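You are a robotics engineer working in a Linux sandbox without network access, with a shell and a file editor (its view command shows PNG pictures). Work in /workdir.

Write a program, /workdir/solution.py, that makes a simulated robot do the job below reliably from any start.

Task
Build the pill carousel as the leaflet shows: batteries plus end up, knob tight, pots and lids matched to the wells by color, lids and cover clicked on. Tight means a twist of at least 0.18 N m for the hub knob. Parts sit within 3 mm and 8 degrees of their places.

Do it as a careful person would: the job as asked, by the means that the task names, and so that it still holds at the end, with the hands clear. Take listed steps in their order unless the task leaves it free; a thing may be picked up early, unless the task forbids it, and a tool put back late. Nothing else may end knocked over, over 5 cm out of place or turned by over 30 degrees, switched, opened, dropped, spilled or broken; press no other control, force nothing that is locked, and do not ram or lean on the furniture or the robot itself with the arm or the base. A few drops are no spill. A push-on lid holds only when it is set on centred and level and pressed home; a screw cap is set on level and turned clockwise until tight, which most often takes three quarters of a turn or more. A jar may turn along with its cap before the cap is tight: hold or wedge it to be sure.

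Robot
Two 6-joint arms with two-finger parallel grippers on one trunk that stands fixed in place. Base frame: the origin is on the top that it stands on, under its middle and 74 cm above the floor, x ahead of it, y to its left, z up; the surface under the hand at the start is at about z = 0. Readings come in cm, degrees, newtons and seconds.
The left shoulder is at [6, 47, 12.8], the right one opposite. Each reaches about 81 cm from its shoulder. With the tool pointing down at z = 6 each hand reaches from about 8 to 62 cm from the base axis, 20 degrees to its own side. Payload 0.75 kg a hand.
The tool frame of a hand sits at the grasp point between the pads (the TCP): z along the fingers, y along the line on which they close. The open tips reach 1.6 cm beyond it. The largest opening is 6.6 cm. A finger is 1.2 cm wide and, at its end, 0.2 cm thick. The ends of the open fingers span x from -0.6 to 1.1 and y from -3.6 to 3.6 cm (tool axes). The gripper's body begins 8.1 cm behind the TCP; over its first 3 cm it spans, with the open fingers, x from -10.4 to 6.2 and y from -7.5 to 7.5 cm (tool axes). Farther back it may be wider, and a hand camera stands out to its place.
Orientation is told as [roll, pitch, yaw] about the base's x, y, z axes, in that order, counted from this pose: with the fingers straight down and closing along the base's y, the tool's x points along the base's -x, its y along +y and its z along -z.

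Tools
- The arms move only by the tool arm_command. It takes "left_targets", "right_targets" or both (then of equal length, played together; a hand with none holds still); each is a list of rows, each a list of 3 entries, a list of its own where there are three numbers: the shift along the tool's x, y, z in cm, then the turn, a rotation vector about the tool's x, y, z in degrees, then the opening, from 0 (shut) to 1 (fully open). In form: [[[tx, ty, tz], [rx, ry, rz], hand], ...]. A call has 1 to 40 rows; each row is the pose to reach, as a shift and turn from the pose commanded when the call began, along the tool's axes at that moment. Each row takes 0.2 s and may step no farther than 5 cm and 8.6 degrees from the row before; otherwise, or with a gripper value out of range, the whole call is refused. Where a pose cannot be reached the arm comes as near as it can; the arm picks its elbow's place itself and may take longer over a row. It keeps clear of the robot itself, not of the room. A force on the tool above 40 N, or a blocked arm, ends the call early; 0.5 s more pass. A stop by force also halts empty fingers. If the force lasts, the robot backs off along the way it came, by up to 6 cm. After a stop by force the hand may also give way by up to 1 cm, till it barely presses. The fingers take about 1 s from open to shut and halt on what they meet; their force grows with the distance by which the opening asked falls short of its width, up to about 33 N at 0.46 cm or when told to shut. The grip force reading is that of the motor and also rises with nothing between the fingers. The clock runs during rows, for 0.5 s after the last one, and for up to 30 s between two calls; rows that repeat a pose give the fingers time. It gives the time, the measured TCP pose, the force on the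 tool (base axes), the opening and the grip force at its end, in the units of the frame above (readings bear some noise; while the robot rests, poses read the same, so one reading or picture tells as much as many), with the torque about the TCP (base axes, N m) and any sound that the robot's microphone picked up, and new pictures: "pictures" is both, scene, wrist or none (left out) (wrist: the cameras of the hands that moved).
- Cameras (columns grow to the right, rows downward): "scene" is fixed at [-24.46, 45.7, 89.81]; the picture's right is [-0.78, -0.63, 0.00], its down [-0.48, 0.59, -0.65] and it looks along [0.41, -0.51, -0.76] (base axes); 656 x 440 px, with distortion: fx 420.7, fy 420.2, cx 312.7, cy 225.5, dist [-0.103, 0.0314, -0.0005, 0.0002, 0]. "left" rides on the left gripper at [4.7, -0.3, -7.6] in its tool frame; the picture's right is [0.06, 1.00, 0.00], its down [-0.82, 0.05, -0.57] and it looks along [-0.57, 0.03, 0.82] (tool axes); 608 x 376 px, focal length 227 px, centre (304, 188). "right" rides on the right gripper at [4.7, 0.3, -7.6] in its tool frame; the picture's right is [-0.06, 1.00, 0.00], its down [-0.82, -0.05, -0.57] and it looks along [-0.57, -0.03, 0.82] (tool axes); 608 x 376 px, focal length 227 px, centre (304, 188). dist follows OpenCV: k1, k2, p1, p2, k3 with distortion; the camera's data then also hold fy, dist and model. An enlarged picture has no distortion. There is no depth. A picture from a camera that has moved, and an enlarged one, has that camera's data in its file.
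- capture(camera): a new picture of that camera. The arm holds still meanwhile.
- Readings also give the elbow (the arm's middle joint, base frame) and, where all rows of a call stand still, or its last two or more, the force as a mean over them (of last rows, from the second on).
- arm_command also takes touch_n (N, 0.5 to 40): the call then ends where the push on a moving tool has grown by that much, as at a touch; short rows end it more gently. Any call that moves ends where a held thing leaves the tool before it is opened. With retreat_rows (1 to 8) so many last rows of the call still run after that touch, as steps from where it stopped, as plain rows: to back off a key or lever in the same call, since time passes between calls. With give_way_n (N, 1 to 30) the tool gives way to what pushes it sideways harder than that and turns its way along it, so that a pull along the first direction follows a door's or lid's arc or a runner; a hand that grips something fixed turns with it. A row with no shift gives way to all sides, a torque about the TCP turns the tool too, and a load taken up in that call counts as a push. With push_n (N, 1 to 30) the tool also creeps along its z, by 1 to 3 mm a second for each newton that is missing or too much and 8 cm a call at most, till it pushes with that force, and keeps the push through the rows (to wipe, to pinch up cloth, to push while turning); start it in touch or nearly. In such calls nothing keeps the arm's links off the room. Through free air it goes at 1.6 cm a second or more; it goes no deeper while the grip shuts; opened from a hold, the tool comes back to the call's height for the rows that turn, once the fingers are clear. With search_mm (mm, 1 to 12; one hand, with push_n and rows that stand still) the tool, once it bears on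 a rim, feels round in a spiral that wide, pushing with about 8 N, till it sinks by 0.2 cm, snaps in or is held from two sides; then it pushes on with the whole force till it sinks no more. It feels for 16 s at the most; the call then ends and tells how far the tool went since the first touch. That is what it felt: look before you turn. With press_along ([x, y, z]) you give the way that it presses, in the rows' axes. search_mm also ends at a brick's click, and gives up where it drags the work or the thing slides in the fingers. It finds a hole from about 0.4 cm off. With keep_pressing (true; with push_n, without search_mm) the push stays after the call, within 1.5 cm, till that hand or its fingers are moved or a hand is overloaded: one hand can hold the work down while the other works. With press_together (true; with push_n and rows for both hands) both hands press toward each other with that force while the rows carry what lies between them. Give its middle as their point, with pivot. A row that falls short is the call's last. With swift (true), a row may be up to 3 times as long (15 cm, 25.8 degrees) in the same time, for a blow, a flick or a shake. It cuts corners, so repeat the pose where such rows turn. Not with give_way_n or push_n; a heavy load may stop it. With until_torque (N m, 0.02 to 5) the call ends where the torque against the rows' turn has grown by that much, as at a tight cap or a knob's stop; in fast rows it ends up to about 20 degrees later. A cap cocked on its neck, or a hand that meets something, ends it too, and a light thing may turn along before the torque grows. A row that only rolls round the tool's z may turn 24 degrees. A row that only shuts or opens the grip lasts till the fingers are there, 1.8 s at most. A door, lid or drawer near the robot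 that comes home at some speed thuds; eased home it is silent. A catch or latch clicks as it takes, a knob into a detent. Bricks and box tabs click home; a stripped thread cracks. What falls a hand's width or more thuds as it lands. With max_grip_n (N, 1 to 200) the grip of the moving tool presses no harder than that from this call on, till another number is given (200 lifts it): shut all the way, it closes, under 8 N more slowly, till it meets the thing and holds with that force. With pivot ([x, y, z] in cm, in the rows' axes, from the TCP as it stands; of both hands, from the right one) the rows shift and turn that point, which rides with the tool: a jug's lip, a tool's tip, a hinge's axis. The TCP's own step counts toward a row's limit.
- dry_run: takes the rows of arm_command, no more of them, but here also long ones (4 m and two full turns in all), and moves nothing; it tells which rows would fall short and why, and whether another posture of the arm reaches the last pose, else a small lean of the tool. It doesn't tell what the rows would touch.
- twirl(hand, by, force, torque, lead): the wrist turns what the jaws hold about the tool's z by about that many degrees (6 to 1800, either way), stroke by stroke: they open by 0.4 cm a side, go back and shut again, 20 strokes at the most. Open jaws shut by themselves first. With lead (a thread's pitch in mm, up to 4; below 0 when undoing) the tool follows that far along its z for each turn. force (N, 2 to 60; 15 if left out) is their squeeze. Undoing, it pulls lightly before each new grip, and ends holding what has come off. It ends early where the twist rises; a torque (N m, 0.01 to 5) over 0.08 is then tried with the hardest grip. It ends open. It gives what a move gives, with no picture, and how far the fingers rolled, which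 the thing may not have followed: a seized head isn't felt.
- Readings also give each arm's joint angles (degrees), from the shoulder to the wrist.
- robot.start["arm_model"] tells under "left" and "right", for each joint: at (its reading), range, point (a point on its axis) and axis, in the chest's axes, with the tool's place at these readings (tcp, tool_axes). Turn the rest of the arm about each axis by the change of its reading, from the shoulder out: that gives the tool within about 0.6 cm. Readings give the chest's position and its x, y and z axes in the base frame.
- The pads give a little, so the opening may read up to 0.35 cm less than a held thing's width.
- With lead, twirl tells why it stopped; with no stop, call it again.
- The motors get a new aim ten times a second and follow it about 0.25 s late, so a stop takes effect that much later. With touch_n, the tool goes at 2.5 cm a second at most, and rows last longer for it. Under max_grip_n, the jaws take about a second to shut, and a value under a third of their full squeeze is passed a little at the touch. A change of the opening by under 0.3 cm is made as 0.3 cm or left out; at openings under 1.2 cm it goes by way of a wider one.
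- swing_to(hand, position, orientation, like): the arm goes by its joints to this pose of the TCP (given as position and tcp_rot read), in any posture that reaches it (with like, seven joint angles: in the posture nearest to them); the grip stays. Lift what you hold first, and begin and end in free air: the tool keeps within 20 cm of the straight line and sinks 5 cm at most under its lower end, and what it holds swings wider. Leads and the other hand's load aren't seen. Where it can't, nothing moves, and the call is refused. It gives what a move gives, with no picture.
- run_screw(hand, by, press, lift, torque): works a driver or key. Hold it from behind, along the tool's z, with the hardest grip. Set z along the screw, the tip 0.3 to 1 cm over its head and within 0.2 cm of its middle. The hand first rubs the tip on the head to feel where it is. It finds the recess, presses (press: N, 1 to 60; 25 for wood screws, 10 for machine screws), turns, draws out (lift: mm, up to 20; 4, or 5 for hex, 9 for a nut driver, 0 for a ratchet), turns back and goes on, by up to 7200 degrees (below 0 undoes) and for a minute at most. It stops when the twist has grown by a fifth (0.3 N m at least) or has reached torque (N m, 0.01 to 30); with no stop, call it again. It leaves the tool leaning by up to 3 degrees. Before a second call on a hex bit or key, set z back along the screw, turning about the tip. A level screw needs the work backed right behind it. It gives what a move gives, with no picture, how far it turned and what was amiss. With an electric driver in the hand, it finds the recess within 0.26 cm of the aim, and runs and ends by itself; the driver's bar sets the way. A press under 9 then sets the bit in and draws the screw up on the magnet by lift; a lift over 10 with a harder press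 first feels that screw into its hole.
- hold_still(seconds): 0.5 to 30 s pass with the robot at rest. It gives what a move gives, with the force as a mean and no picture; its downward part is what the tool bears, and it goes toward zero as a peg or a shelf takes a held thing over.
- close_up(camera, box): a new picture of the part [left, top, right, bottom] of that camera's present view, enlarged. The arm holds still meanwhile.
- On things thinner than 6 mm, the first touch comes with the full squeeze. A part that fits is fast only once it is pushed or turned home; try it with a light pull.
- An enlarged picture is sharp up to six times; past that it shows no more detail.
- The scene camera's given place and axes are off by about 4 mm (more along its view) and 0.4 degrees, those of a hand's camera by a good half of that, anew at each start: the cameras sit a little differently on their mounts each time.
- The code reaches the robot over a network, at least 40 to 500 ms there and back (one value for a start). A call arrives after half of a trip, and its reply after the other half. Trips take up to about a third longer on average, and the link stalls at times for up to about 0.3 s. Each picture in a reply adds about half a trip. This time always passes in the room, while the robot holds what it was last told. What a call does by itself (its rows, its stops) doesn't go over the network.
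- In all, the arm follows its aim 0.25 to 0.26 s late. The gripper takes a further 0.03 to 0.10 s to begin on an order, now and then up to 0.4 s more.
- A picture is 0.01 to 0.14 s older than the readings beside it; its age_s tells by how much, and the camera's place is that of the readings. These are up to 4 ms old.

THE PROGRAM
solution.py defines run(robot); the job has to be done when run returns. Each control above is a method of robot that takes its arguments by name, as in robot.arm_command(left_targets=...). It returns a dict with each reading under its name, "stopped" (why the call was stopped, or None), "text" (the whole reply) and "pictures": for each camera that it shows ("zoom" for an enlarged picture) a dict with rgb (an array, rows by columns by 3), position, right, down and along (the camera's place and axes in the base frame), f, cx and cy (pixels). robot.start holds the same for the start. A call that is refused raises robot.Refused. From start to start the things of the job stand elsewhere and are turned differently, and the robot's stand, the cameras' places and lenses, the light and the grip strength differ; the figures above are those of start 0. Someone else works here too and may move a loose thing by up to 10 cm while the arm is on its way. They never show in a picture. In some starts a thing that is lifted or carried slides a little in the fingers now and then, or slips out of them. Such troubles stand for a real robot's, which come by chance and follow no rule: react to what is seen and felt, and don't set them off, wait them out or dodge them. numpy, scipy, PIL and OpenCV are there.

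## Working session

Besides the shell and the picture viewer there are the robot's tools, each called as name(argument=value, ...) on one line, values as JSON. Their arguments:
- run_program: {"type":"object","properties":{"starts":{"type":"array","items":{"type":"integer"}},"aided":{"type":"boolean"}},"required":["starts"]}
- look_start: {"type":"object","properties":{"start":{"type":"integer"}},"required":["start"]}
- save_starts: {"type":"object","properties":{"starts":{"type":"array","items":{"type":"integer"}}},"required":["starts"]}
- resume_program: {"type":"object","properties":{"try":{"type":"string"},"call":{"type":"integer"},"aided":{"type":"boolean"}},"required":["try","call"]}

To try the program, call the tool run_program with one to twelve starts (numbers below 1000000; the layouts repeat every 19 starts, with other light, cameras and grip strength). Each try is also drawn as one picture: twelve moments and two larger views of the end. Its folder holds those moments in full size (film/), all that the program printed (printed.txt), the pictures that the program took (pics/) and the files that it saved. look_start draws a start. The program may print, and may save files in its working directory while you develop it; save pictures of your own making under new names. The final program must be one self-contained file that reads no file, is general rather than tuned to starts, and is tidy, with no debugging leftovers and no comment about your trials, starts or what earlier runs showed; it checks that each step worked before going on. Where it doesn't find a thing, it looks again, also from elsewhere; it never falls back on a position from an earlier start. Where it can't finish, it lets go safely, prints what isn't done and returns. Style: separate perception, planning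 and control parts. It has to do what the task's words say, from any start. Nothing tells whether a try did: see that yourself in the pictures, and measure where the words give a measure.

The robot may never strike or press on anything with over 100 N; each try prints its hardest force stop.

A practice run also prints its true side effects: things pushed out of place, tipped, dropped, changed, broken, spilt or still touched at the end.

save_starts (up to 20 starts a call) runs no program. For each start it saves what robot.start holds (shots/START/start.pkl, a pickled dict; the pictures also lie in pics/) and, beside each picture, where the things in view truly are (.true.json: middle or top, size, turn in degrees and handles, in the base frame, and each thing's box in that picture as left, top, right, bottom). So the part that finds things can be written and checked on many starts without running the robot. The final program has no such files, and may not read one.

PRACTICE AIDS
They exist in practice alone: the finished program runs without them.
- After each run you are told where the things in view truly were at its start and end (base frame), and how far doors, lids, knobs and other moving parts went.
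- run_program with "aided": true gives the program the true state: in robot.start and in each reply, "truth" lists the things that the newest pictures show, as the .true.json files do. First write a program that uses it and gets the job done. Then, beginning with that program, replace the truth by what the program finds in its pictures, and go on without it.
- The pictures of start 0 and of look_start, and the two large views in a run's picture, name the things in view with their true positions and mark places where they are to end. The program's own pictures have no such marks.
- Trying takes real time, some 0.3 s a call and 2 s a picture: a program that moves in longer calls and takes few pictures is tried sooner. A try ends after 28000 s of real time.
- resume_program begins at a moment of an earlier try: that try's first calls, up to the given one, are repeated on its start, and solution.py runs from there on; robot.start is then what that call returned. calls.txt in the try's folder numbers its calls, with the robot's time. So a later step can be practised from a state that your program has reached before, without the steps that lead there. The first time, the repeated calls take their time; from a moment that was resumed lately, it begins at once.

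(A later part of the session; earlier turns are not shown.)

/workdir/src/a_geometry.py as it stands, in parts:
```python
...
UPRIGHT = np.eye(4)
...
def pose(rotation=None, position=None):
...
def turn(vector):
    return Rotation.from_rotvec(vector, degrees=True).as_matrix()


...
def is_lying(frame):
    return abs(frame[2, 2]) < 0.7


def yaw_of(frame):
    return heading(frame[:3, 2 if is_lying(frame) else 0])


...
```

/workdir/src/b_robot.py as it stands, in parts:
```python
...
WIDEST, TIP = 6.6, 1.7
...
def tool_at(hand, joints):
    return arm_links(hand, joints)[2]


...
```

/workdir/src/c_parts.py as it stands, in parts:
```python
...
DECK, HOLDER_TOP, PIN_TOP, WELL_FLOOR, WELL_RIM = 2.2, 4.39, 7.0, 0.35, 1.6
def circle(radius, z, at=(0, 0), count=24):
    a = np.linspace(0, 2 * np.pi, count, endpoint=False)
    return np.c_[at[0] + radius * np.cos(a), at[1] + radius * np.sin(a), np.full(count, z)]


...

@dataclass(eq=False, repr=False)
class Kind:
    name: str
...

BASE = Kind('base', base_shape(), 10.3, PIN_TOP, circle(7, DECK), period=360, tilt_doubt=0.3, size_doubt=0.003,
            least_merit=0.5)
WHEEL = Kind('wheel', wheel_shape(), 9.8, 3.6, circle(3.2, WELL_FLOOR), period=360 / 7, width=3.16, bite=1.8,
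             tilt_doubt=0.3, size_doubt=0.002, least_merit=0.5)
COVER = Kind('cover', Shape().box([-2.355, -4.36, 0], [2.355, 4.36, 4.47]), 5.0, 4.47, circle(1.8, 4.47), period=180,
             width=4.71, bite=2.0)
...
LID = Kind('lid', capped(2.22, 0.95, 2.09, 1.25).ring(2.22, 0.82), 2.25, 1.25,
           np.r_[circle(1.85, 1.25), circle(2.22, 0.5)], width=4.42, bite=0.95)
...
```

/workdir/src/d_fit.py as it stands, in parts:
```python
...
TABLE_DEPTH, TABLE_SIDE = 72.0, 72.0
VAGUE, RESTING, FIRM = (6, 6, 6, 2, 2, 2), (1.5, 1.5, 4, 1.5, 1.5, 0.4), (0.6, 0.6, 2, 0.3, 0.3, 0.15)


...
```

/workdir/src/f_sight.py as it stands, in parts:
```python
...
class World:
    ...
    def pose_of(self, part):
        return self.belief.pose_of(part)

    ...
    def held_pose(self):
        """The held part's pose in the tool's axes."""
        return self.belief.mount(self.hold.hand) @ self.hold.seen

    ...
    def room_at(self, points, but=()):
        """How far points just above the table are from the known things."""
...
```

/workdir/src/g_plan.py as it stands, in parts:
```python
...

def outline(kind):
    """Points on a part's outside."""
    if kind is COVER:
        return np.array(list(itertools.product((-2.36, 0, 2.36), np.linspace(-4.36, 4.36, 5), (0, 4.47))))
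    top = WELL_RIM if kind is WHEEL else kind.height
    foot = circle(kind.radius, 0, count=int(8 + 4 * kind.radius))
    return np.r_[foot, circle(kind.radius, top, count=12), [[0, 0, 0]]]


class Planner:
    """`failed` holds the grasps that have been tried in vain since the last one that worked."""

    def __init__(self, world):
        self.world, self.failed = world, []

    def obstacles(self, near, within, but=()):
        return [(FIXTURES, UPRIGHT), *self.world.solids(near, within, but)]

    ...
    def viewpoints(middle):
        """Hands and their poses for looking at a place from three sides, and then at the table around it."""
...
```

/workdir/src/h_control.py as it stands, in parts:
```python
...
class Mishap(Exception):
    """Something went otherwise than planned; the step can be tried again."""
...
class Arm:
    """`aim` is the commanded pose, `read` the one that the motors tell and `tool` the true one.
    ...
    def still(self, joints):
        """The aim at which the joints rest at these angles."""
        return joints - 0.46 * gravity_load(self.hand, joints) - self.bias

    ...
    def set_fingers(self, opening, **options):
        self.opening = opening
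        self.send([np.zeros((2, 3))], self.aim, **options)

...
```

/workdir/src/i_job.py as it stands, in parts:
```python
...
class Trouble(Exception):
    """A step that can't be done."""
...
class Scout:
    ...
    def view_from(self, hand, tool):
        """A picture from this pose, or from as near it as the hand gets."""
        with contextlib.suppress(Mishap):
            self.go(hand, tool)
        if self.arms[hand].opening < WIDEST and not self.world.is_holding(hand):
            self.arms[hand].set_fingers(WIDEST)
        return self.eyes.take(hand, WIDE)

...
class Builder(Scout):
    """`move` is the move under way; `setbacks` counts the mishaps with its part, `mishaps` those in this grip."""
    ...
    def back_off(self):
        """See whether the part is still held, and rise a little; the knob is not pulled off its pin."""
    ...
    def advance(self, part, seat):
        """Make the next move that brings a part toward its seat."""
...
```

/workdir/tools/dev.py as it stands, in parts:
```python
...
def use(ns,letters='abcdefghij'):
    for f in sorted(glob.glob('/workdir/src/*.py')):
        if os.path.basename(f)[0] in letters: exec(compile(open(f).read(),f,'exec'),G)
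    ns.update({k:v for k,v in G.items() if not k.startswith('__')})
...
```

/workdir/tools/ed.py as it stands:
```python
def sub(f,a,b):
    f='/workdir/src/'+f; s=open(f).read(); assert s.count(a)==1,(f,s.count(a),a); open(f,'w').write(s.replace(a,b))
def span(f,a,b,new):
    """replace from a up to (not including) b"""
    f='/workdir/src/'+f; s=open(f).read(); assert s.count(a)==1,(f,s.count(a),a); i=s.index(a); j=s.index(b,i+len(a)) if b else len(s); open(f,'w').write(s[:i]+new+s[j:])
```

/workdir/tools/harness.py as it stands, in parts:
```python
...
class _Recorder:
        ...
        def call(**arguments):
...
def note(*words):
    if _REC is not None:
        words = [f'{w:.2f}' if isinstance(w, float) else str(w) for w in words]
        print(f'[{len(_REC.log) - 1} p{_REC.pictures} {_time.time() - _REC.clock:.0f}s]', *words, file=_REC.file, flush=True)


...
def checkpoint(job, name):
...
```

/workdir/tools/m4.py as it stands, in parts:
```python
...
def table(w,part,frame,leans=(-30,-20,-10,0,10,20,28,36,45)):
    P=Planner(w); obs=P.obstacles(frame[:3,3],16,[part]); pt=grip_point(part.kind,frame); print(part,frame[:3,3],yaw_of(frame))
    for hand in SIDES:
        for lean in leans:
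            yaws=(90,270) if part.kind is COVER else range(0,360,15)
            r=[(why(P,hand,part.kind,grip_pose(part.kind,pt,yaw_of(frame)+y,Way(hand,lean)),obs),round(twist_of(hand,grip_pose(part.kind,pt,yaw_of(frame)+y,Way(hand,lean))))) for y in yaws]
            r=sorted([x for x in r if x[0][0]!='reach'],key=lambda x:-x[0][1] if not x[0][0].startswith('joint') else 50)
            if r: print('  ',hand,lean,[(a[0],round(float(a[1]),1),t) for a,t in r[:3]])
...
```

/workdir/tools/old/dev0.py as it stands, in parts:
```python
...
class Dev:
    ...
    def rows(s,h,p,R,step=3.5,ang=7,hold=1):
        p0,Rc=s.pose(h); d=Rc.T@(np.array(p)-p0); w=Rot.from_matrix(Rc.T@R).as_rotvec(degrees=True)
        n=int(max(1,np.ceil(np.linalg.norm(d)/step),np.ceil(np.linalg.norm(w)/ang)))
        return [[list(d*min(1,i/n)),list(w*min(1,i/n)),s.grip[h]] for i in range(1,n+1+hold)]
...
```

View /workdir/runs/046_start304/pics/209_zoom.png

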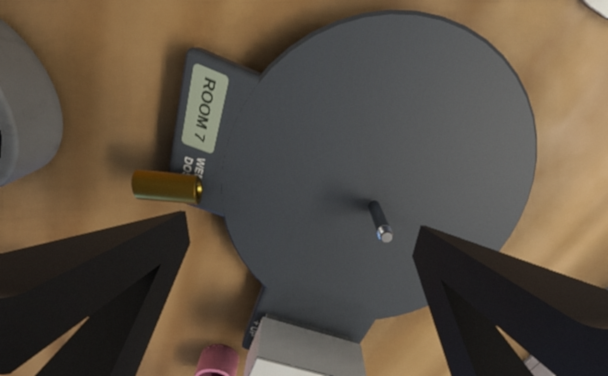

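```bash
cd /workdir && cat src/h_control.py src/b_robot.py; cat tools/slips.py; ls runs/046_start304 runs/046_start304/pics | head -120
```

```text
# ======================================================================================
# Control: moving an arm with soft, sticky joints to where it is truly wanted.
# ======================================================================================

STIFFNESS = np.radians([43, 265, 227, 37, 37, 22])
SHOULDER_JOINT, WRIST_JOINTS = 1, [3, 4]


class Mishap(Exception):
    """Something went otherwise than planned; the step can be tried again."""


class Link:
    """The line to the robot; it keeps the latest readings and the sounds heard."""

    def __init__(self, robot):
        self.robot, self.readings, self.sounds = robot, robot.start, ''

    def call(self, name, **arguments):
        try:
            reply = getattr(self.robot, name)(**arguments)
        except self.robot.Refused as refusal:
            raise Mishap(f'refused: {refusal}') from refusal
        if 'left_position' in reply:
            self.readings = reply
        self.sounds += ''.join(re.findall(r'heard:.*', reply['text']))
        return reply

    def heard_click(self):
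        return bool(re.search('snap|click', self.sounds))


class Arm:
    """`aim` is the commanded pose, `read` the one that the motors tell and `tool` the true one.

    A joint rests anywhere in a band about its aim plus its sag. To turn it, the aim leads by the band's half
    width; to keep it still, the aim goes to the band's middle. Rows only tell changes of the aim, so their
    small errors add up: `drift` counts the calls since the aim was last set outright.
    """

    def __init__(self, link, belief, hand):
        self.link, self.belief, self.hand = link, belief, hand
        self.aim, self.drift, self.opening, self.bias = self.read, math.inf, WIDEST, np.zeros(6)

    def reading(self, name):
        return self.link.readings[f'{self.hand}_{name}']

    @property
    def read(self):
        return pose(Rotation.from_euler('xyz', self.reading('tcp_rot'), degrees=True).as_matrix() @ TOOL_DOWN,
                    self.reading('position'))

    @property
    def joints(self):
        return joints_for(self.hand, self.read)

    @property
    def tool(self):
        return self.belief.true_tool(self.hand, self.read)

    @property
    def gap(self):
        return self.reading('finger_gap')

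    def still(self, joints):
        """The aim at which the joints rest at these angles."""
        return joints - 0.46 * gravity_load(self.hand, joints) - self.bias

    def band(self, joints):
        return 0.22 + 0.245 * np.abs(gravity_load(self.hand, joints))

    def take_charge(self):
        """In free air, tell the arm outright to be where it is, so that its aim is known."""
        aim = tool_at(self.hand, self.still(self.joints))
        self.link.call('swing_to', hand=self.hand, position=aim[:3, 3].tolist(), like=self.reading('joint angles'),
                       orientation=Rotation.from_matrix(aim[:3, :3] @ TOOL_DOWN).as_euler('xyz', degrees=True).tolist())
        self.aim, self.drift = aim, 0

    def targets(self, rows):
        opening = min(self.opening / WIDEST, 1.0)
        return {f'{self.hand}_targets': [[shift.tolist(), vector.tolist(), opening] for shift, vector in rows]}

    def reaches(self, tool):
        """Whether the robot would let the hand go straight to this pose."""
        move = inverse(self.aim) @ tool_at(self.hand, self.still(self.belief.read_joints(self.hand, tool)))
        reply = self.link.call('dry_run', **self.targets([(move[:3, 3], turn_vector(move[:3, :3]))]))
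        return 'fall short' not in reply['text']

    def send(self, rows, end, **options):
        """One call with these shifts and turns, which leave the aim at the pose `end`."""
        reply = self.link.call('arm_command', **self.targets(rows), **options)
        if reply['stopped'] or 'out of reach' in reply['text']:
            self.aim, self.drift = tool_at(self.hand, self.still(self.joints)), math.inf
            raise Mishap(reply['stopped'] or f'the {self.hand} arm fell short')
        self.aim, self.drift = end, self.drift + 1

    def play(self, aims, **options):
        """Send aims that are given as joint angles."""
        poses = []
        for joints in aims:
            poses += steps_between(poses[-1] if poses else self.aim, tool_at(self.hand, joints), 4.8, 8.4)
        while poses:
            rows = [(move[:3, 3], turn_vector(move[:3, :3])) for move in inverse(self.aim) @ np.array(poses[:40])]
            rows = list(itertools.takewhile(lambda row: np.linalg.norm(row[1]) < 165, rows))
            self.send(rows, poses[len(rows) - 1], **options)
            poses = poses[len(rows):]

    def lead(self, path, **options):
        """Bring the joints through these angles and keep them at the last ones."""
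        path = np.array([self.joints, *path])
        ahead, behind = (np.clip(np.arange(1, len(path)) + k, 0, len(path) - 1) for k in (1, -3))
        ways = np.clip((path[ahead] - path[behind]) / 0.15, -1, 1)
        aims = [self.still(joints) + way * self.band(joints) for joints, way in zip(path[1:], ways)]
        self.play([*aims, aims[-1], aims[-1], self.still(path[-1])], **options)
        return self.joints - path[-1]

    def follow(self, tools, **options):
        return self.lead([self.belief.read_joints(self.hand, tool) for tool in tools], **options)

    def slide(self, *goals, pace=0.6):
        """Go straight from pose to pose."""
        self.follow([tool for a, b in zip([self.tool, *goals], goals) for tool in steps_between(a, b, pace)])
        note('   slide off', self.tool[:3, 3] - goals[-1][:3, 3], 'F', self.reading('contact_force'))  #dev

    def travel(self, path, pace):
        """Follow a path through free air at up to `pace` cm a row, starting and ending gently."""
        lengths = [max(np.linalg.norm(b[:3, 3] - a[:3, 3]), pace * angle_apart(a, b) / 7.5, 1e-6)
                   for a, b in zip(path, path[1:])]
        marks, tools, gone = np.r_[0, np.cumsum(lengths)], [], 0.0
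        while gone < marks[-1]:
            gone = min(marks[-1], gone + min(pace, 0.8 + 0.5 * gone, 0.5 + 0.35 * (marks[-1] - gone)))
            k = min(np.searchsorted(marks, gone, side='right'), len(path) - 1)
            tools.append(between(path[k - 1], path[k], (gone - marks[k - 1]) / lengths[k - 1]))
        miss = self.follow(tools)
        note('   travel', self.hand, 'miss', miss, 'bias', self.bias)  #dev
        if self.drift < math.inf:
            self.bias += 0.15 * np.clip(miss, -0.5, 0.5) * [0, 1, 1, 0, 1, 0]
        if self.drift > 10:
            with contextlib.suppress(Mishap):
                self.take_charge()

    def point_at(self, joints, point):
        """Where a point of the tool truly is when the motors tell these angles."""
        return carry(tool_at(self.hand, joints + self.belief.joint_error(self.hand, joints)), point)

    def dipped(self, joints, point, z):
        """The angles after the shoulder alone has brought a point of the tool to this height."""
        joints = joints.copy()
        for _ in range(2):
            now = self.point_at(joints, point)
            joints[SHOULDER_JOINT] += math.degrees((now[2] - z) / np.linalg.norm((now - shoulder(self.hand))[:2]))
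        return joints

    def dip(self, point, z):
        """Raise or lower a point of the tool by the shoulder alone, which hardly lets it stray sideways."""
        start, goal = self.joints, self.dipped(self.joints, point, z)
        lead = np.sign(goal - start) * self.band(goal)
        aims = np.tile(joints_for(self.hand, self.aim), (7, 1))
        moving = [self.still(start + share * (goal - start)) + lead for share in (0, 0.35, 0.7, 1, 1, 1)]
        aims[:, SHOULDER_JOINT] = np.array([*moving, self.still(goal)])[:, SHOULDER_JOINT]
        self.play(aims)
        note('   dip', 'moved', self.joints - goal)  #dev

    def line_up(self, point, target, tolerance, tries=6):
        """Turn the wrist until a dip would bring a point of the tool to the target; tells how far off it stays."""
        for attempt in range(tries + 1):
            joints = self.joints
            there = self.dipped(joints, point, target[2])
            miss = (self.point_at(there, point) - target)[:2]
            note('   line up', attempt, miss)  #dev
            if np.linalg.norm(miss) < tolerance * (1 + 0.12 * attempt) or attempt == tries:
                return float(np.linalg.norm(miss))
            reach = np.array([self.point_at(self.dipped(there + step, point, target[2]), point)
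                              - self.point_at(there, point) for step in np.eye(6)[WRIST_JOINTS]])[:, :2].T
            change = np.zeros(6)
            change[WRIST_JOINTS] = -np.linalg.solve(reach, miss)
            change[WRIST_JOINTS] *= np.abs(change[WRIST_JOINTS]) * np.linalg.norm(reach, axis=0) > 0.5 * tolerance
            self.shake(joints + change, np.sign(change))

    def shake(self, joints, ways):
        """Rock the chosen joints about these angles, ever less, so that they stick in the band's middle."""
        middle = np.where(ways, self.still(joints), joints_for(self.hand, self.aim))
        self.play([middle + ways * swing for swing in (0.9, -0.9, 0.8, -0.7, 0.6, -0.5, 0.4, -0.3, 0)])

    def press(self, point, force):
        """Bear straight down on what a point of the tool rests on."""
        joints = self.joints
        sink = np.array([self.point_at(joints - step / 2, point)[2] - self.point_at(joints + step / 2, point)[2]
                         for step in np.eye(6)])
        bend = force * np.degrees(sink) / 100 / STIFFNESS
        start = joints_for(self.hand, self.aim)
        goal = self.still(joints) + bend + np.clip(bend / 0.3, -1, 1) * self.band(joints)
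        self.play([start + share * (goal - start) for share in (0.35, 0.7, 1, 1)])
        note('   press', force, 'z', self.point_at(self.joints, point), 'F', self.reading('contact_force'), self.link.sounds)  #dev

    def lower_until_touch(self):
        with contextlib.suppress(Mishap):
            self.follow(steps_between(self.tool, shifted(self.tool, (TIP - self.tool[2, 3]) * UP), 0.5), touch_n=12)

    def relax(self):
        self.play([self.still(self.joints)] * 2)

    def set_fingers(self, opening, **options):
        self.opening = opening
        self.send([np.zeros((2, 3))], self.aim, **options)

    def roll(self, angle, pace, **options):
        """Turn the hand about its own axis, clockwise as seen from behind it."""
        vectors = np.outer(np.linspace(0, angle, math.ceil(abs(angle) / pace) + 1)[1:], UP)
        self.send([(np.zeros(3), vector) for vector in vectors], self.aim @ pose(turn(vectors[-1])), **options)


# ======================================================================================
# The robot's build.
# ======================================================================================

SIDES = {'left': 1, 'right': -1}
UPPER_ARM, FOREARM, HAND = np.array([6.0, 0.0, 30.0]), 30.0, 19.97
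LEAST_JOINTS, MOST_JOINTS = np.array([[-167, -96, 10, -100, 10, -167], [167, 62, 163, 100, 118, 167]])
WIDEST, TIP = 6.6, 1.7
MOUNTS = {'left': pose(turn([-28.07, -26.45, 83.65]), [4.70, -0.28, -7.555]),
          'right': pose(turn([-26.88, -28.53, 90.22]), [4.70, 0.28, -7.555])}


def shoulder(hand):
    return np.array([6.0, 47.0 * SIDES[hand], 12.8])


def spin(axis, angle):
    c, s = math.cos(math.radians(angle)), math.sin(math.radians(angle))
    i, j = (axis + 1) % 3, (axis + 2) % 3
    matrix = np.eye(3)
    matrix[i, i], matrix[i, j], matrix[j, i], matrix[j, j] = c, -s, s, c
    return matrix


def arm_links(hand, joints):
    """The elbow, the wrist and the tool's pose at these six joint angles."""
    side = SIDES[hand]
    axes = spin(2, -side * joints[0]) @ spin(1, joints[1])
    elbow = shoulder(hand) + axes @ UPPER_ARM
    axes = axes @ spin(1, joints[2] - 90)
    wrist = elbow + FOREARM * axes[:, 0]
    axes = axes @ spin(0, -side * joints[3]) @ spin(1, joints[4]) @ spin(0, -side * joints[5])
    return elbow, wrist, pose(axes @ spin(1, 90), wrist + HAND * axes[:, 0])


def tool_at(hand, joints):
    return arm_links(hand, joints)[2]


def stretch(hand, tool):
    """How far the wrist is from the shoulder."""
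    return float(np.linalg.norm(tool[:3, 3] - HAND * tool[:3, 2] - shoulder(hand)))


def joints_for(hand, tool):
    """The joint angles, elbow up, that bring the tool to this pose or as near as the arm's length allows."""
    side, upper = SIDES[hand], np.linalg.norm(UPPER_ARM)
    wrist = tool[:3, 3] - HAND * tool[:3, 2] - shoulder(hand)
    out, span = math.hypot(wrist[0], wrist[1]), np.linalg.norm(wrist)
    bend = math.acos(np.clip((upper ** 2 + span ** 2 - FOREARM ** 2) / (2 * upper * span), -1, 1))
    rise = math.atan2(out, wrist[2]) - bend
    drop = math.degrees(math.atan2(upper * math.cos(rise) - wrist[2], out - upper * math.sin(rise)))
    lift = math.degrees(rise - math.atan2(UPPER_ARM[0], UPPER_ARM[2]))
    m = (spin(2, heading(wrist)) @ spin(1, drop)).T @ tool[:3, :3] @ spin(1, -90)
    roll, pitch, twist = np.degrees([math.atan2(m[1, 0], -m[2, 0]), math.acos(np.clip(m[0, 0], -1, 1)),
                                     math.atan2(m[0, 1], m[0, 2])])
    return np.array([-side * heading(wrist), lift, drop + 90 - lift, -side * roll, pitch, -side * twist])


def gravity_load(hand, joints):
    """Roughly, the share of the arm's weight that twists each joint."""
    elbow, wrist, tool = arm_links(hand, joints)
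    out = np.array([math.cos(math.radians(joints[0])), -SIDES[hand] * math.sin(math.radians(joints[0])), 0])
    upper, fore, grip = (elbow - shoulder(hand)) @ out, (wrist - elbow) @ out, (tool[:3, 3] - wrist) @ out
    return np.array([0, 2.1 * upper + 1.2 * fore + 0.4 * grip, 1.2 * fore + 0.4 * grip, 0, 0.4 * grip, 0]) / 30


def pointing(yaw, lean=0.0):
    """The tool's axes with the fingers leaning away from the camera's side."""
    return spin(2, yaw) @ spin(1, -lean) @ TOOL_DOWN


def lowest_tip(tool):
    """The point of the shut fingers, in the tool's axes, that touches a level top first."""
    return np.array([0.3 - 0.55 * np.clip(tool[2, 0] / 0.09, -1, 1), 0, TIP - 0.05])


def fingers_shape(gap):
    """The two fingers and their slides, a little generous, in the tool's axes."""
    wedge = np.array([[0.9, 0, 1.95], [-0.2, 0, 1.95], [0.9, 0.3, 1.95], [-0.2, 0.3, 1.95], [1.9, 0.3, -3],
                      [1.9, 2.6, -3], [-3.7, 0.7, -5.1], [-3.7, 2.6, -5.1], [0, 0.7, -6], [1.9, 2.6, -6]])
    slide = np.array([[x, y, z] for x, z in [(1.8, -2.9), (2.9, -3.6), (3.4, -5), (3, -6.2), (-3.7, -6.2), (-3.7, -5.1)]
                      for y in (0.7, 4.4)])
    shape = Shape()
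    for side, corners in itertools.product((-1, 1), (wedge, slide)):
        shape.solid_hull((corners + [0, gap / 2, 0]) * [1, side, 1])
    return shape


def hand_points(gap):
    """Points on the hand's surface in the tool's axes, and how much room each one needs."""
    points = []
    for back in (0, 0.4, 0.8, 1.3, 1.9, 2.6, 3.4, 4.4):
        for x in np.linspace(-0.4 - 0.5 * back, 0.9 + 0.2 * back, 5):
            points += [(x, gap / 2 + y, TIP - back) for y in (0, 0.22 + 0.45 * back)]
    points += [(x, gap / 2 + y, z) for x, z in ((-3.7, -5.1), (-1, -3.6), (1.8, -2.9), (3.2, -4), (3.2, -7), (-3.7, -7))
               for y in (0.5, 1.8, 3.1)]
    points += [(x, -y, z) for x, y, z in points]
    rail = itertools.product((-2.6, 0, 2.6), np.linspace(-7.5, 7.5, 9), (-7.7, -10.2))
    camera = itertools.product((4.5, 6.3), (-1.2, 1.2), (-7.2, -9.5))
    bracket = [(x, y, z) for x, z in ((-4.5, -8.7), (-7, -11), (-9, -10.2), (-10.8, -9.6), (-12.2, -12), (-8.5, -14.2))
               for y in (-2.6, 0, 2.6)]
    wrist = [(*(4.5 * spin(2, angle)[:2, 0]), z) for angle in range(0, 360, 45) for z in (-13.5, -18, -22)]
    points += [*rail, *camera, *bracket, *wrist]
    points = np.array(points)
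    return points, np.clip(0.1 + 0.07 * (TIP - points[:, 2]), 0.1, 0.9)


def fixtures_shape():
    """The robot's mast and the feet of its arms."""
    shape = Shape().solid_tube(0, 5.4, 0, 4.5).solid_tube(0, 3.8, 0, 11).solid_tube(0, 5.3, 0, 60, (-4, 0))
    for hand in SIDES:
        shape.solid_tube(0, 10.2, 0, 1.2, shoulder(hand)[:2]).solid_tube(0, 6.8, 0, 16, shoulder(hand)[:2])
    return shape


FIXTURES = fixtures_shape()
KEEP_OUT = (Shape().solid_tube(0, 11.05, 0, 8.55, shoulder('left')[:2])
            .solid_tube(0, 11.05, 0, 8.55, shoulder('right')[:2]))
from dev import *
import re
for d in sorted(glob.glob('/workdir/runs/*')):
    if not os.path.exists(d+'/log.pkl') or not os.path.exists(d+'/notes.txt'): continue
    t=open(d+'/notes.txt').read()
    if 'left the tool' not in t and 'left the fingers' not in t: continue
    L=pickle.load(open(d+'/log.pkl','rb'))
    for i,(n,a,r) in enumerate(L):
        if 'left the tool' in str(r.get('stopped')):
            h='left' if 'left_targets' in a else 'right'; prev=next(x[2] for x in L[i-1::-1] if h+'_position' in x[2])
            mv=[l for l in t.splitlines() if ' MOVE ' in l and int(l[1:].split()[0])<=i][-1:]
            f=[l for l in t.splitlines() if ' found ' in l and int(l[1:].split()[0])>=i][:1]
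            print(d.split('/')[-1],i,re.search(r'row \d+',r['stopped']).group(0),'of',len(a[h+'_targets']),' '.join(mv[0].split()[4:6]) if mv else '',prev[h+'_position'],'->',r[h+'_position'],re.findall('heard:.*',r['text']),f[0].split('found')[1].split('sup')[0] if f else '')
runs/046_start304:
calls.txt
ck_119.pkl
ck_161.pkl
ck_59.pkl
ck_85.pkl
film
film.png
log.pkl
notes.txt
pics
printed.txt
solution.py

runs/046_start304/pics:
000_left.json
000_left.png
000_right.json
000_right.png
000_scene.json
000_scene.png
006_zoom.json
006_zoom.png
010_zoom.json
010_zoom.png
012_zoom.json
012_zoom.png
015_zoom.json
015_zoom.png
017_zoom.json
017_zoom.png
020_zoom.json
020_zoom.png
022_zoom.json
022_zoom.png
025_zoom.json
025_zoom.png
027_zoom.json
027_zoom.png
030_zoom.json
030_zoom.png
031_zoom.json
031_zoom.png
035_zoom.json
035_zoom.png
037_zoom.json
037_zoom.png
040_zoom.json
040_zoom.png
042_zoom.json
042_zoom.png
045_zoom.json
045_zoom.png
047_zoom.json
047_zoom.png
050_zoom.json
050_zoom.png
052_zoom.json
052_zoom.png
055_zoom.json
055_zoom.png
059_zoom.json
059_zoom.png
062_zoom.json
062_zoom.png
064_zoom.json
064_zoom.png
069_zoom.json
069_zoom.png
072_zoom.json
072_zoom.png
074_zoom.json
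074_zoom.png
078_zoom.json
078_zoom.png
081_zoom.json
081_zoom.png
086_zoom.json
086_zoom.png
093_zoom.json
093_zoom.png
095_zoom.json
095_zoom.png
105_zoom.json
105_zoom.png
109_zoom.json
109_zoom.png
116_zoom.json
116_zoom.png
124_zoom.json
124_zoom.png
132_zoom.json
132_zoom.png
134_zoom.json
134_zoom.png
144_zoom.json
144_zoom.png
147_zoom.json
147_zoom.png
155_zoom.json
155_zoom.png
165_zoom.json
165_zoom.png
167_zoom.json
167_zoom.png
174_zoom.json
174_zoom.png
176_zoom.json
176_zoom.png
184_zoom.json
184_zoom.png
194_zoom.json
194_zoom.png
209_zoom.json
209_zoom.png
```

```bash
cd /workdir/tools && python slips.py; ls ../runs | wc -l; cat build.py; ls; cat harness.py 2>/dev/null | head -90
```

```text
025_start59 227 row 1 of 1 knob left [22.55, 5.13, 9.13] -> [22.33, 4.9, 9.27] [] 
025_start66 154 row 6 of 20 wheel left [40.22, 34.27, 3.34] -> [40.08, 33.67, 13.36] []  wheel [ 40.73  34.14 -79.1 ] 
027_start84 83 row 7 of 17 battery left [13.65, 32.15, 4.62] -> [15.01, 20.66, 6.68] []  battery [14.09 27.83 -0.06] 
028_start110 285 row 1 of 1 knob left [30.9, 14.21, 8.33] -> [31.34, 14.56, 8.41] [] 
029_start26 374 row 1 of 1 knob right [34.71, -2.75, 7.85] -> [35.2, -2.86, 7.96] [] 
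034_start30 177 row 9 of 9 bushing left [42.22, 26.5, 4.8] -> [42.37, 26.47, 3.43] []  bushing [ 41.71  28.91 -74.48] 
046_start210 181 row 5 of 27 wheel left [44.26, 42.03, 3.56] -> [44.25, 42.17, 11.45] []  wheel [  43.53   41.94 -179.18] 
046_start210 671 row 17 of 27 purple lid [59.46, -34.9, 2.12] -> [23.15, -13.96, 4.0] []  purple lid [ 27.19 -23.96   0.11] 
046_start293 172 row 5 of 18 bushing right [22.88, 5.72, 3.43] -> [22.84, 5.52, 11.84] []  bushing [23.49  5.08 -0.23] 
046_start304 170 row 8 of 14 bushing right [7.0, -3.54, 3.11] -> [20.55, 1.72, 9.56] []  bushing [  13.98   -0.5  -162.75] 
150
"""build.py final | build.py dev [experiment.py] [run:call]"""
import sys, glob, re
text=''.join(open(f).read() for f in sorted(glob.glob('/workdir/src/*.py')))
if sys.argv[1]=='final':
    text=''.join(l for l in text.splitlines(True) if not l.rstrip().endswith('#dev'))
else:
    text=text.replace('def run(robot):','def _main(robot):')+open('/workdir/tools/harness.py').read()
    for f in sys.argv[2:]:
        if ':' in f: text+='\nRESUME = (%r, %s)\n'%tuple(f.split(':'))
        else: text+='\n\n'+open(f).read()
compile(text,'solution','exec'); open('/workdir/solution.py','w').write(text); print(len(text.splitlines()),'lines')
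build.py
bundle.py
cams.py
col1.py
col2.py
col3.py
col4.py
cover.py
d1.py
d2.py
d3.py
d5.py
d6.py
dev.py
dips.py
ed.py
g1.py
g2.py
g3.py
g4.py
g5.py
h1.py
h2.py
harness.py
k1.py
knoblog.py
lags.py
lint.py
m1.py
m2.py
m3.py
m4.py
mc.py
mock.py
mont.py
mt.py
old
p1.py
p2.py
pics.py
px.py
r1.py
s1.py
s2.py
s3.py
s4.py
s5.py
s6.py
s7.py
s8.py
s9.py
sh.sh
slips.py
sumr.py
sysid.py
t1.py
t2.py
tints.py
worlds.py


# ---------------------------------------------------------------- development harness
import pickle as _pickle, time as _time, traceback as _traceback, os as _os
np.set_printoptions(precision=2, suppress=True, linewidth=200)


class _Recorder:
    def __init__(self, robot):
        self._robot, self.start, self.Refused = robot, robot.start, robot.Refused
        self.log, self.pictures, self.clock = [('start', {}, self._strip(robot.start))], 0, _time.time()
        self.file = open('notes.txt', 'w')

    def _strip(self, reply):
        kept = dict(reply)
        kept['pictures'] = {k: {a: b for a, b in v.items() if a != 'rgb'} for k, v in (reply.get('pictures') or {}).items()}
        return kept

    def __getattr__(self, name):
        def call(**arguments):
            try:
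                reply = getattr(self._robot, name)(**arguments)
            except self.Refused as error:
                self.log.append((name, arguments, {'refused': str(error)}))
                note('REFUSED', name, error)
                raise
            self.log.append((name, arguments, self._strip(reply)))
            self.pictures += bool(reply.get('pictures'))
            if reply.get('stopped'):
                note('STOPPED', reply['stopped'])
            return reply
        return call

    def save(self):
        _pickle.dump(self.log, open('log.pkl', 'wb'))


_REC = None


def note(*words):
    if _REC is not None:
        words = [f'{w:.2f}' if isinstance(w, float) else str(w) for w in words]
        print(f'[{len(_REC.log) - 1} p{_REC.pictures} {_time.time() - _REC.clock:.0f}s]', *words, file=_REC.file, flush=True)


def run(robot):
    global _REC
    _REC = _Recorder(robot)
    try:
        _main(_REC)
    except Exception:
        note(_traceback.format_exc())
        print('CRASH', _traceback.format_exc()[-150:])
    finally:
        note('END cpu', _time.process_time(), 'peak MB', __import__('resource').getrusage(0).ru_maxrss // 1024)
        _REC.save()


RESUME = None


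def checkpoint(job, name):
    world = job.world
    index = lambda p: None if p is None else world.parts.index(p)
    state = dict(mean=world.belief.mean, spread=world.belief.spread, parked=job.parked, whites=job.eyes.whites, move=job.move and dict(vars(job.move), take=vars(job.move.take), leave=vars(job.move.leave)),
                 hold=world.hold and dict(vars(world.hold), part=index(world.hold.part)),
                 slots={k if isinstance(k, str) else index(k): v for k, v in world.belief.slots.items()},
                 parts=[{k: index(v) if k == 'carrier' else v for k, v in vars(p).items() if k != 'kind'} for p in world.parts],
                 arms={h: {k: v for k, v in vars(a).items() if k not in ('link', 'belief')} for h, a in job.arms.items()})
    number = len(_REC.log) - 1 + (RESUME[1] if RESUME else 0)
    _pickle.dump(state, open(f'ck_{number}.pkl', 'wb'))
    note('CHECKPOINT', number, name)


def restore(job):
    if RESUME:
        state, world = _pickle.load(open(f'/workdir/runs/{RESUME[0]}/ck_{RESUME[1]}.pkl', 'rb')), job.world
        world.belief.mean, world.belief.spread, job.parked = state['mean'], state['spread'], state['parked']
        world.belief.slots = {k if isinstance(k, str) else world.parts[k]: v for k, v in state['slots'].items()}
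        for part, values in zip(world.parts, state['parts']):
            vars(part).update(values)
            part.carrier = None if values.get('carrier') is None else world.parts[values['carrier']]
        h, m = state.get('hold'), state['move']
        world.hold = h and Hold(**dict(h, part=world.parts[h['part']]))
        job.move = m and Move(**dict(m, take=Grasp(**m['take']), leave=Grasp(**m['leave'])))
        job.eyes.whites = state.get('whites', job.eyes.whites)
        for hand, values in state['arms'].items():
            vars(job.arms[hand]).update(values)
        first = _pickle.load(open(f'/workdir/shots/{int(RESUME[0].split("start")[1].split("_")[0]) % 19}/start.pkl', 'rb'))
```

```bash
cd /workdir/tools && cat ed.py; cat sumr.py; sed -n '90,140p' harness.py; grep -n "\.lying\|attitudes\|is_lying" ../src/*.py | cut -c1-170; sed -n '/CHECKPOINT 161/,$p' ../runs/046_start304/notes.txt | cut -c1-230 | grep -v "slide off\|travel\|dip\|line up" | head -40
```

```text
def sub(f,a,b):
    f='/workdir/src/'+f; s=open(f).read(); assert s.count(a)==1,(f,s.count(a),a); open(f,'w').write(s.replace(a,b))
def span(f,a,b,new):
    """replace from a up to (not including) b"""
    f='/workdir/src/'+f; s=open(f).read(); assert s.count(a)==1,(f,s.count(a),a); i=s.index(a); j=s.index(b,i+len(a)) if b else len(s); open(f,'w').write(s[:i]+new+s[j:])
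"""short account of runs: sumr.py PREFIX..."""
import sys,glob,re,collections
for pre in sys.argv[1:]:
  for d in sorted(glob.glob(f'/workdir/runs/{pre}*')):
    try: L=open(d+'/notes.txt').read().split('\n')
    except Exception: print(d,'no notes'); continue
    s=int(re.search(r'start(\d+)',d).group(1))
    ev=[l for l in L if re.search(r'MISHAP|SEARCH|STOPPED|REFUSED|Trouble:|Error|LOST \[.+\]|SLID',l) and 'twist' not in l and 'torque' not in l]
    print('==',d.split('/')[-1],'L',s%19,'moves',sum('MOVE' in l for l in L),[l for l in L if 'END' in l][-1:],open(d+'/printed.txt').read().strip()[-200:])
    for l in ev[:24]: print('   ',l[:170])
    if len(ev)>24: print('    ...',len(ev))
    print('   ',[l[l.index('INSPECT'):] for l in L if 'INSPECT' in l][-3:],'nip',max([float(re.findall(r'\[([^\]]*)\]',l)[1].split(',')[2]) for l in L if '  nip ' in l]+[0]),'snaps',sum('press' in l and 'snap' in l for l in L),'forces',collections.Counter(l.split('press ')[1].split()[0] for l in L if '  press ' in l).most_common())
        first = _pickle.load(open(f'/workdir/shots/{int(RESUME[0].split("start")[1].split("_")[0]) % 19}/start.pkl', 'rb'))
        job.eyes.lenses = {source: View(picture) for source, picture in first['pictures'].items()}
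../src/a_geometry.py:74:def is_lying(frame):
../src/a_geometry.py:79:    return heading(frame[:3, 2 if is_lying(frame) else 0])
../src/c_parts.py:79:    def attitudes(self):
../src/c_parts.py:80:        return (UPRIGHT, self.lying) if self.topples else (UPRIGHT,)
../src/d_fit.py:224:    tile, period = max(8.0, 1.5 * kind.radius), 360 if is_lying(attitude) else kind.period or 1
../src/f_sight.py:204:        if part.kind is BATTERY and is_lying(frame):
../src/f_sight.py:206:        if part.kind.period or is_lying(frame):
../src/g_plan.py:80:    if is_lying(frame):
../src/g_plan.py:148:        yaws = (0, 180) if is_lying(frame) else (90, 270) if part.kind is COVER else range(0, 360, 15)
../src/g_plan.py:156:        step = 360 if part.kind is WHEEL or is_lying(goal) else part.kind.period or 15
../src/g_plan.py:179:        best, yaws = Move(), range(0, 360, 45 if is_lying(attitude) else 360)
../src/g_plan.py:184:            if is_lying(rest) and effort < math.inf:
../src/g_plan.py:186:            best = cheapest([best, Move(hand, take, leave, rest, take.cost + effort + RELAY_COST * is_lying(rest))])
../src/g_plan.py:197:        return cheapest(self.aside(hand, part, held, attitude) for attitude in part.kind.attitudes)
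../src/g_plan.py:203:                                (part.kind.lying, self.takes(part, start, LEANS + ODD_LEANS))):
../src/g_plan.py:213:        if is_lying(start):
../src/i_job.py:105:            for attitude in part.kind.attitudes:
../src/i_job.py:204:        if kind.period or is_lying(frame):
../src/i_job.py:240:        if kind is WHEEL or is_lying(goal):
[161 p45 595s] CHECKPOINT 161 bushing
[161 p45 596s] MOVE bushing right cost 3.25 lean 28.00 twist 31.92 7.56 play 0.90 0.90 stop None
[164 p46 605s]    observe bushing right sup 0.81 114 miss [-0.34  0.53 -0.37] [-0.21 -0.78 -0.01] sur 1.89 now [ 6.96 -3.13  1.25] tint [35.97  0.87  0.41]
[169 p46 615s]    gripped bushing gap 1.67 31.20 off [ 0.07  0.04 -0.02]
[169 p46 616s]    tight route -0.70
[170 p46 621s] STOPPED stopped in row 8 (right hand): the held thing left the tool; the commanded pose is now the measured one
[170 p46 621s] MISHAP stopped in row 8 (right hand): the held thing left the tool; the commanded pose is now the measured one 
[173 p46 625s] SEARCH bushing [21.01  1.85]
[178 p47 639s]    cand bushing left merit 0.52 0.71 24 [14.1  -0.33  1.24] -162.73 [36.97  0.89  0.29] True
[178 p47 639s] found bushing [  13.98   -0.5  -162.75] sup 0.71 [36.97  0.89  0.29]
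[178 p47 639s] Traceback (most recent call last):
  File "solution.py", line 2246, in _main
    job.build()
    ~~~~~~~~~^^
  File "solution.py", line 2214, in build
    self.install(part, seat)
    ~~~~~~~~~~~~^^^^^^^^^^^^
  File "solution.py", line 2159, in install
    self.advance(part, seat)
    ~~~~~~~~~~~~^^^^^^^^^^^^
  File "solution.py", line 2141, in advance
    raise Trouble(f'no hand gets the {part} to its place')
<run_path>.Trouble: no hand gets the bushing to its place

[179 p47 645s] END cpu 68.71 peak MB 225
```

```bash
cd /workdir/tools && cat > /tmp/e.py <<'EOF'
from ed import *
sub('a_geometry.py','''def yaw_of(frame):''','''def is_tipped(frame):
    return frame[2, 2] < 0.985


def yaw_of(frame):''')
span('c_parts.py','''    @property
    def lying(self):''','''

BASE = Kind''','''    def tipped(self, angle, level=0.0):
        """The attitude in which the part leans so far, with its lowest point at this level."""
        sine = math.sin(math.radians(angle))
        return pose(turn([0, angle, 0]), [-sine * self.height / 2, 0, level + sine * self.radius])

    @property
    def attitudes(self):
        """How the part can rest on the table."""
        return (UPRIGHT, self.tipped(90)) if self.topples else (UPRIGHT,)

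    @property
    def perches(self):
        """Roughly, how it can come to rest on or against other parts."""
        angles = (0, 25, 55, 90) if self.radius < 3 else (0,)
        return [self.tipped(angle, level) for angle in angles for level in (0.4, 2.5, 4.6)]
''')
sub('d_fit.py','''360 if is_lying(attitude) else''','''360 if is_tipped(attitude) else''')
sub('d_fit.py','''VAGUE, RESTING, FIRM = (6, 6, 6, 2, 2, 2), (1.5, 1.5, 4, 1.5, 1.5, 0.4), (0.6, 0.6, 2, 0.3, 0.3, 0.15)
''','''FIRM, RESTING = (0.6, 0.6, 2, 0.3, 0.3, 0.15), (1.5, 1.5, 4, 1.5, 1.5, 0.4)
VAGUE, ADRIFT = (6, 6, 6, 2, 2, 2), (15, 15, 15, 2, 2, 2)
''')
span('g_plan.py','def outline(kind):','class Planner','')
sub('c_parts.py','''@dataclass(eq=False, repr=False)
class Part:''','''def outline(kind):
    """Points on a part's outside."""
    if kind is COVER:
        return np.array(list(itertools.product((-2.36, 0, 2.36), np.linspace(-4.36, 4.36, 5), (0, 4.47))))
    top = WELL_RIM if kind is WHEEL else kind.height
    foot = circle(kind.radius, 0, count=int(8 + 4 * kind.radius))
    return np.r_[foot, circle(kind.radius, top, count=12), [[0, 0, 0]]]


@dataclass(eq=False, repr=False)
class Part:''')
sub('g_plan.py','part.kind.lying','part.kind.tipped(90)')
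EOF
PYTHONPATH=.:$PYTHONPATH python /tmp/e.py
cat > ../exp/drop2.py <<'EOF'
_plain_pick, _plain_send, _plain_install = Builder.pick, Arm.send, Builder.install
_drop = dict(armed=None, done=set(), rng=None, job=None)


def _pick(self, part):
    _plain_pick(self, part)
    _drop['job'] = self
    if _drop['rng'] is None:
        _drop['rng'] = np.random.default_rng(int(self.link.robot.start['pictures']['scene']['rgb'].sum()) + _SEED)
    if part not in _drop['done'] and _WANT(part):
        _drop['armed'] = part


def _send(self, rows, end, **options):
    part = _drop['armed']
    if part is None or len(rows) < 8 or part.state != 'held':
        return _plain_send(self, rows, end, **options)
    _drop['armed'] = None
    world = _drop['job'].world
    loads = np.array([(self.aim @ pose(turn(v), s) @ world.held_pose())[:3, 3] for s, v in rows])
    over = [i for i in range(3, len(rows) - 4) if world.room_at(loads[i:i + 1])[0] < 0.7 * part.kind.radius]
    if not over:
        return _plain_send(self, rows, end, **options)
    _drop['done'].add(part)
    k = int(_drop['rng'].choice(over))
    targets = self.targets(rows[:k + 1] + [rows[k]] * 2)
    for row in targets[f'{self.hand}_targets'][k:]:
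        row[2] = min((part.kind.width + 1.0) / WIDEST, 1)
    note('INJECT', part, 'row', k, 'of', len(rows), loads[k], 'over', over)
    self.link.call('arm_command', **targets)
    self.aim, self.drift = tool_at(self.hand, self.still(self.joints)), math.inf
    self.set_fingers(0)
    raise Mishap('injected drop')


Builder.pick, Arm.send = _pick, _send
_SEED = 0
_WANT = lambda part: part.kind is not WHEEL
EOF
cat > ../exp/gather.py <<'EOF'
def _gather(self, part, seat):
    """Drop, take pictures, carry on with the next part regardless."""
    try:
        self.advance(part, seat)
        if part.state == 'fitted': return
        while part.state != 'fitted': self.advance(part, seat)
    except Mishap as mishap:
        note('MISHAP', mishap)
        with contextlib.suppress(Mishap):
            self.back_off()
        if part.state == 'lost':
            middle = self.world.pose_of(part)[:2, 3]
            checkpoint(self, 'dropped ' + str(part))
            for hand, tool in itertools.islice(self.planner.viewpoints(middle), 3):
                self.view_from(hand, tool)
            raise Trouble('gathered')
        _plain_install(self, part, seat)
EOF
python - <<'EOF'
from dev import *
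use(globals())
print(len(LID.perches))
EOF
```

```text
12
```

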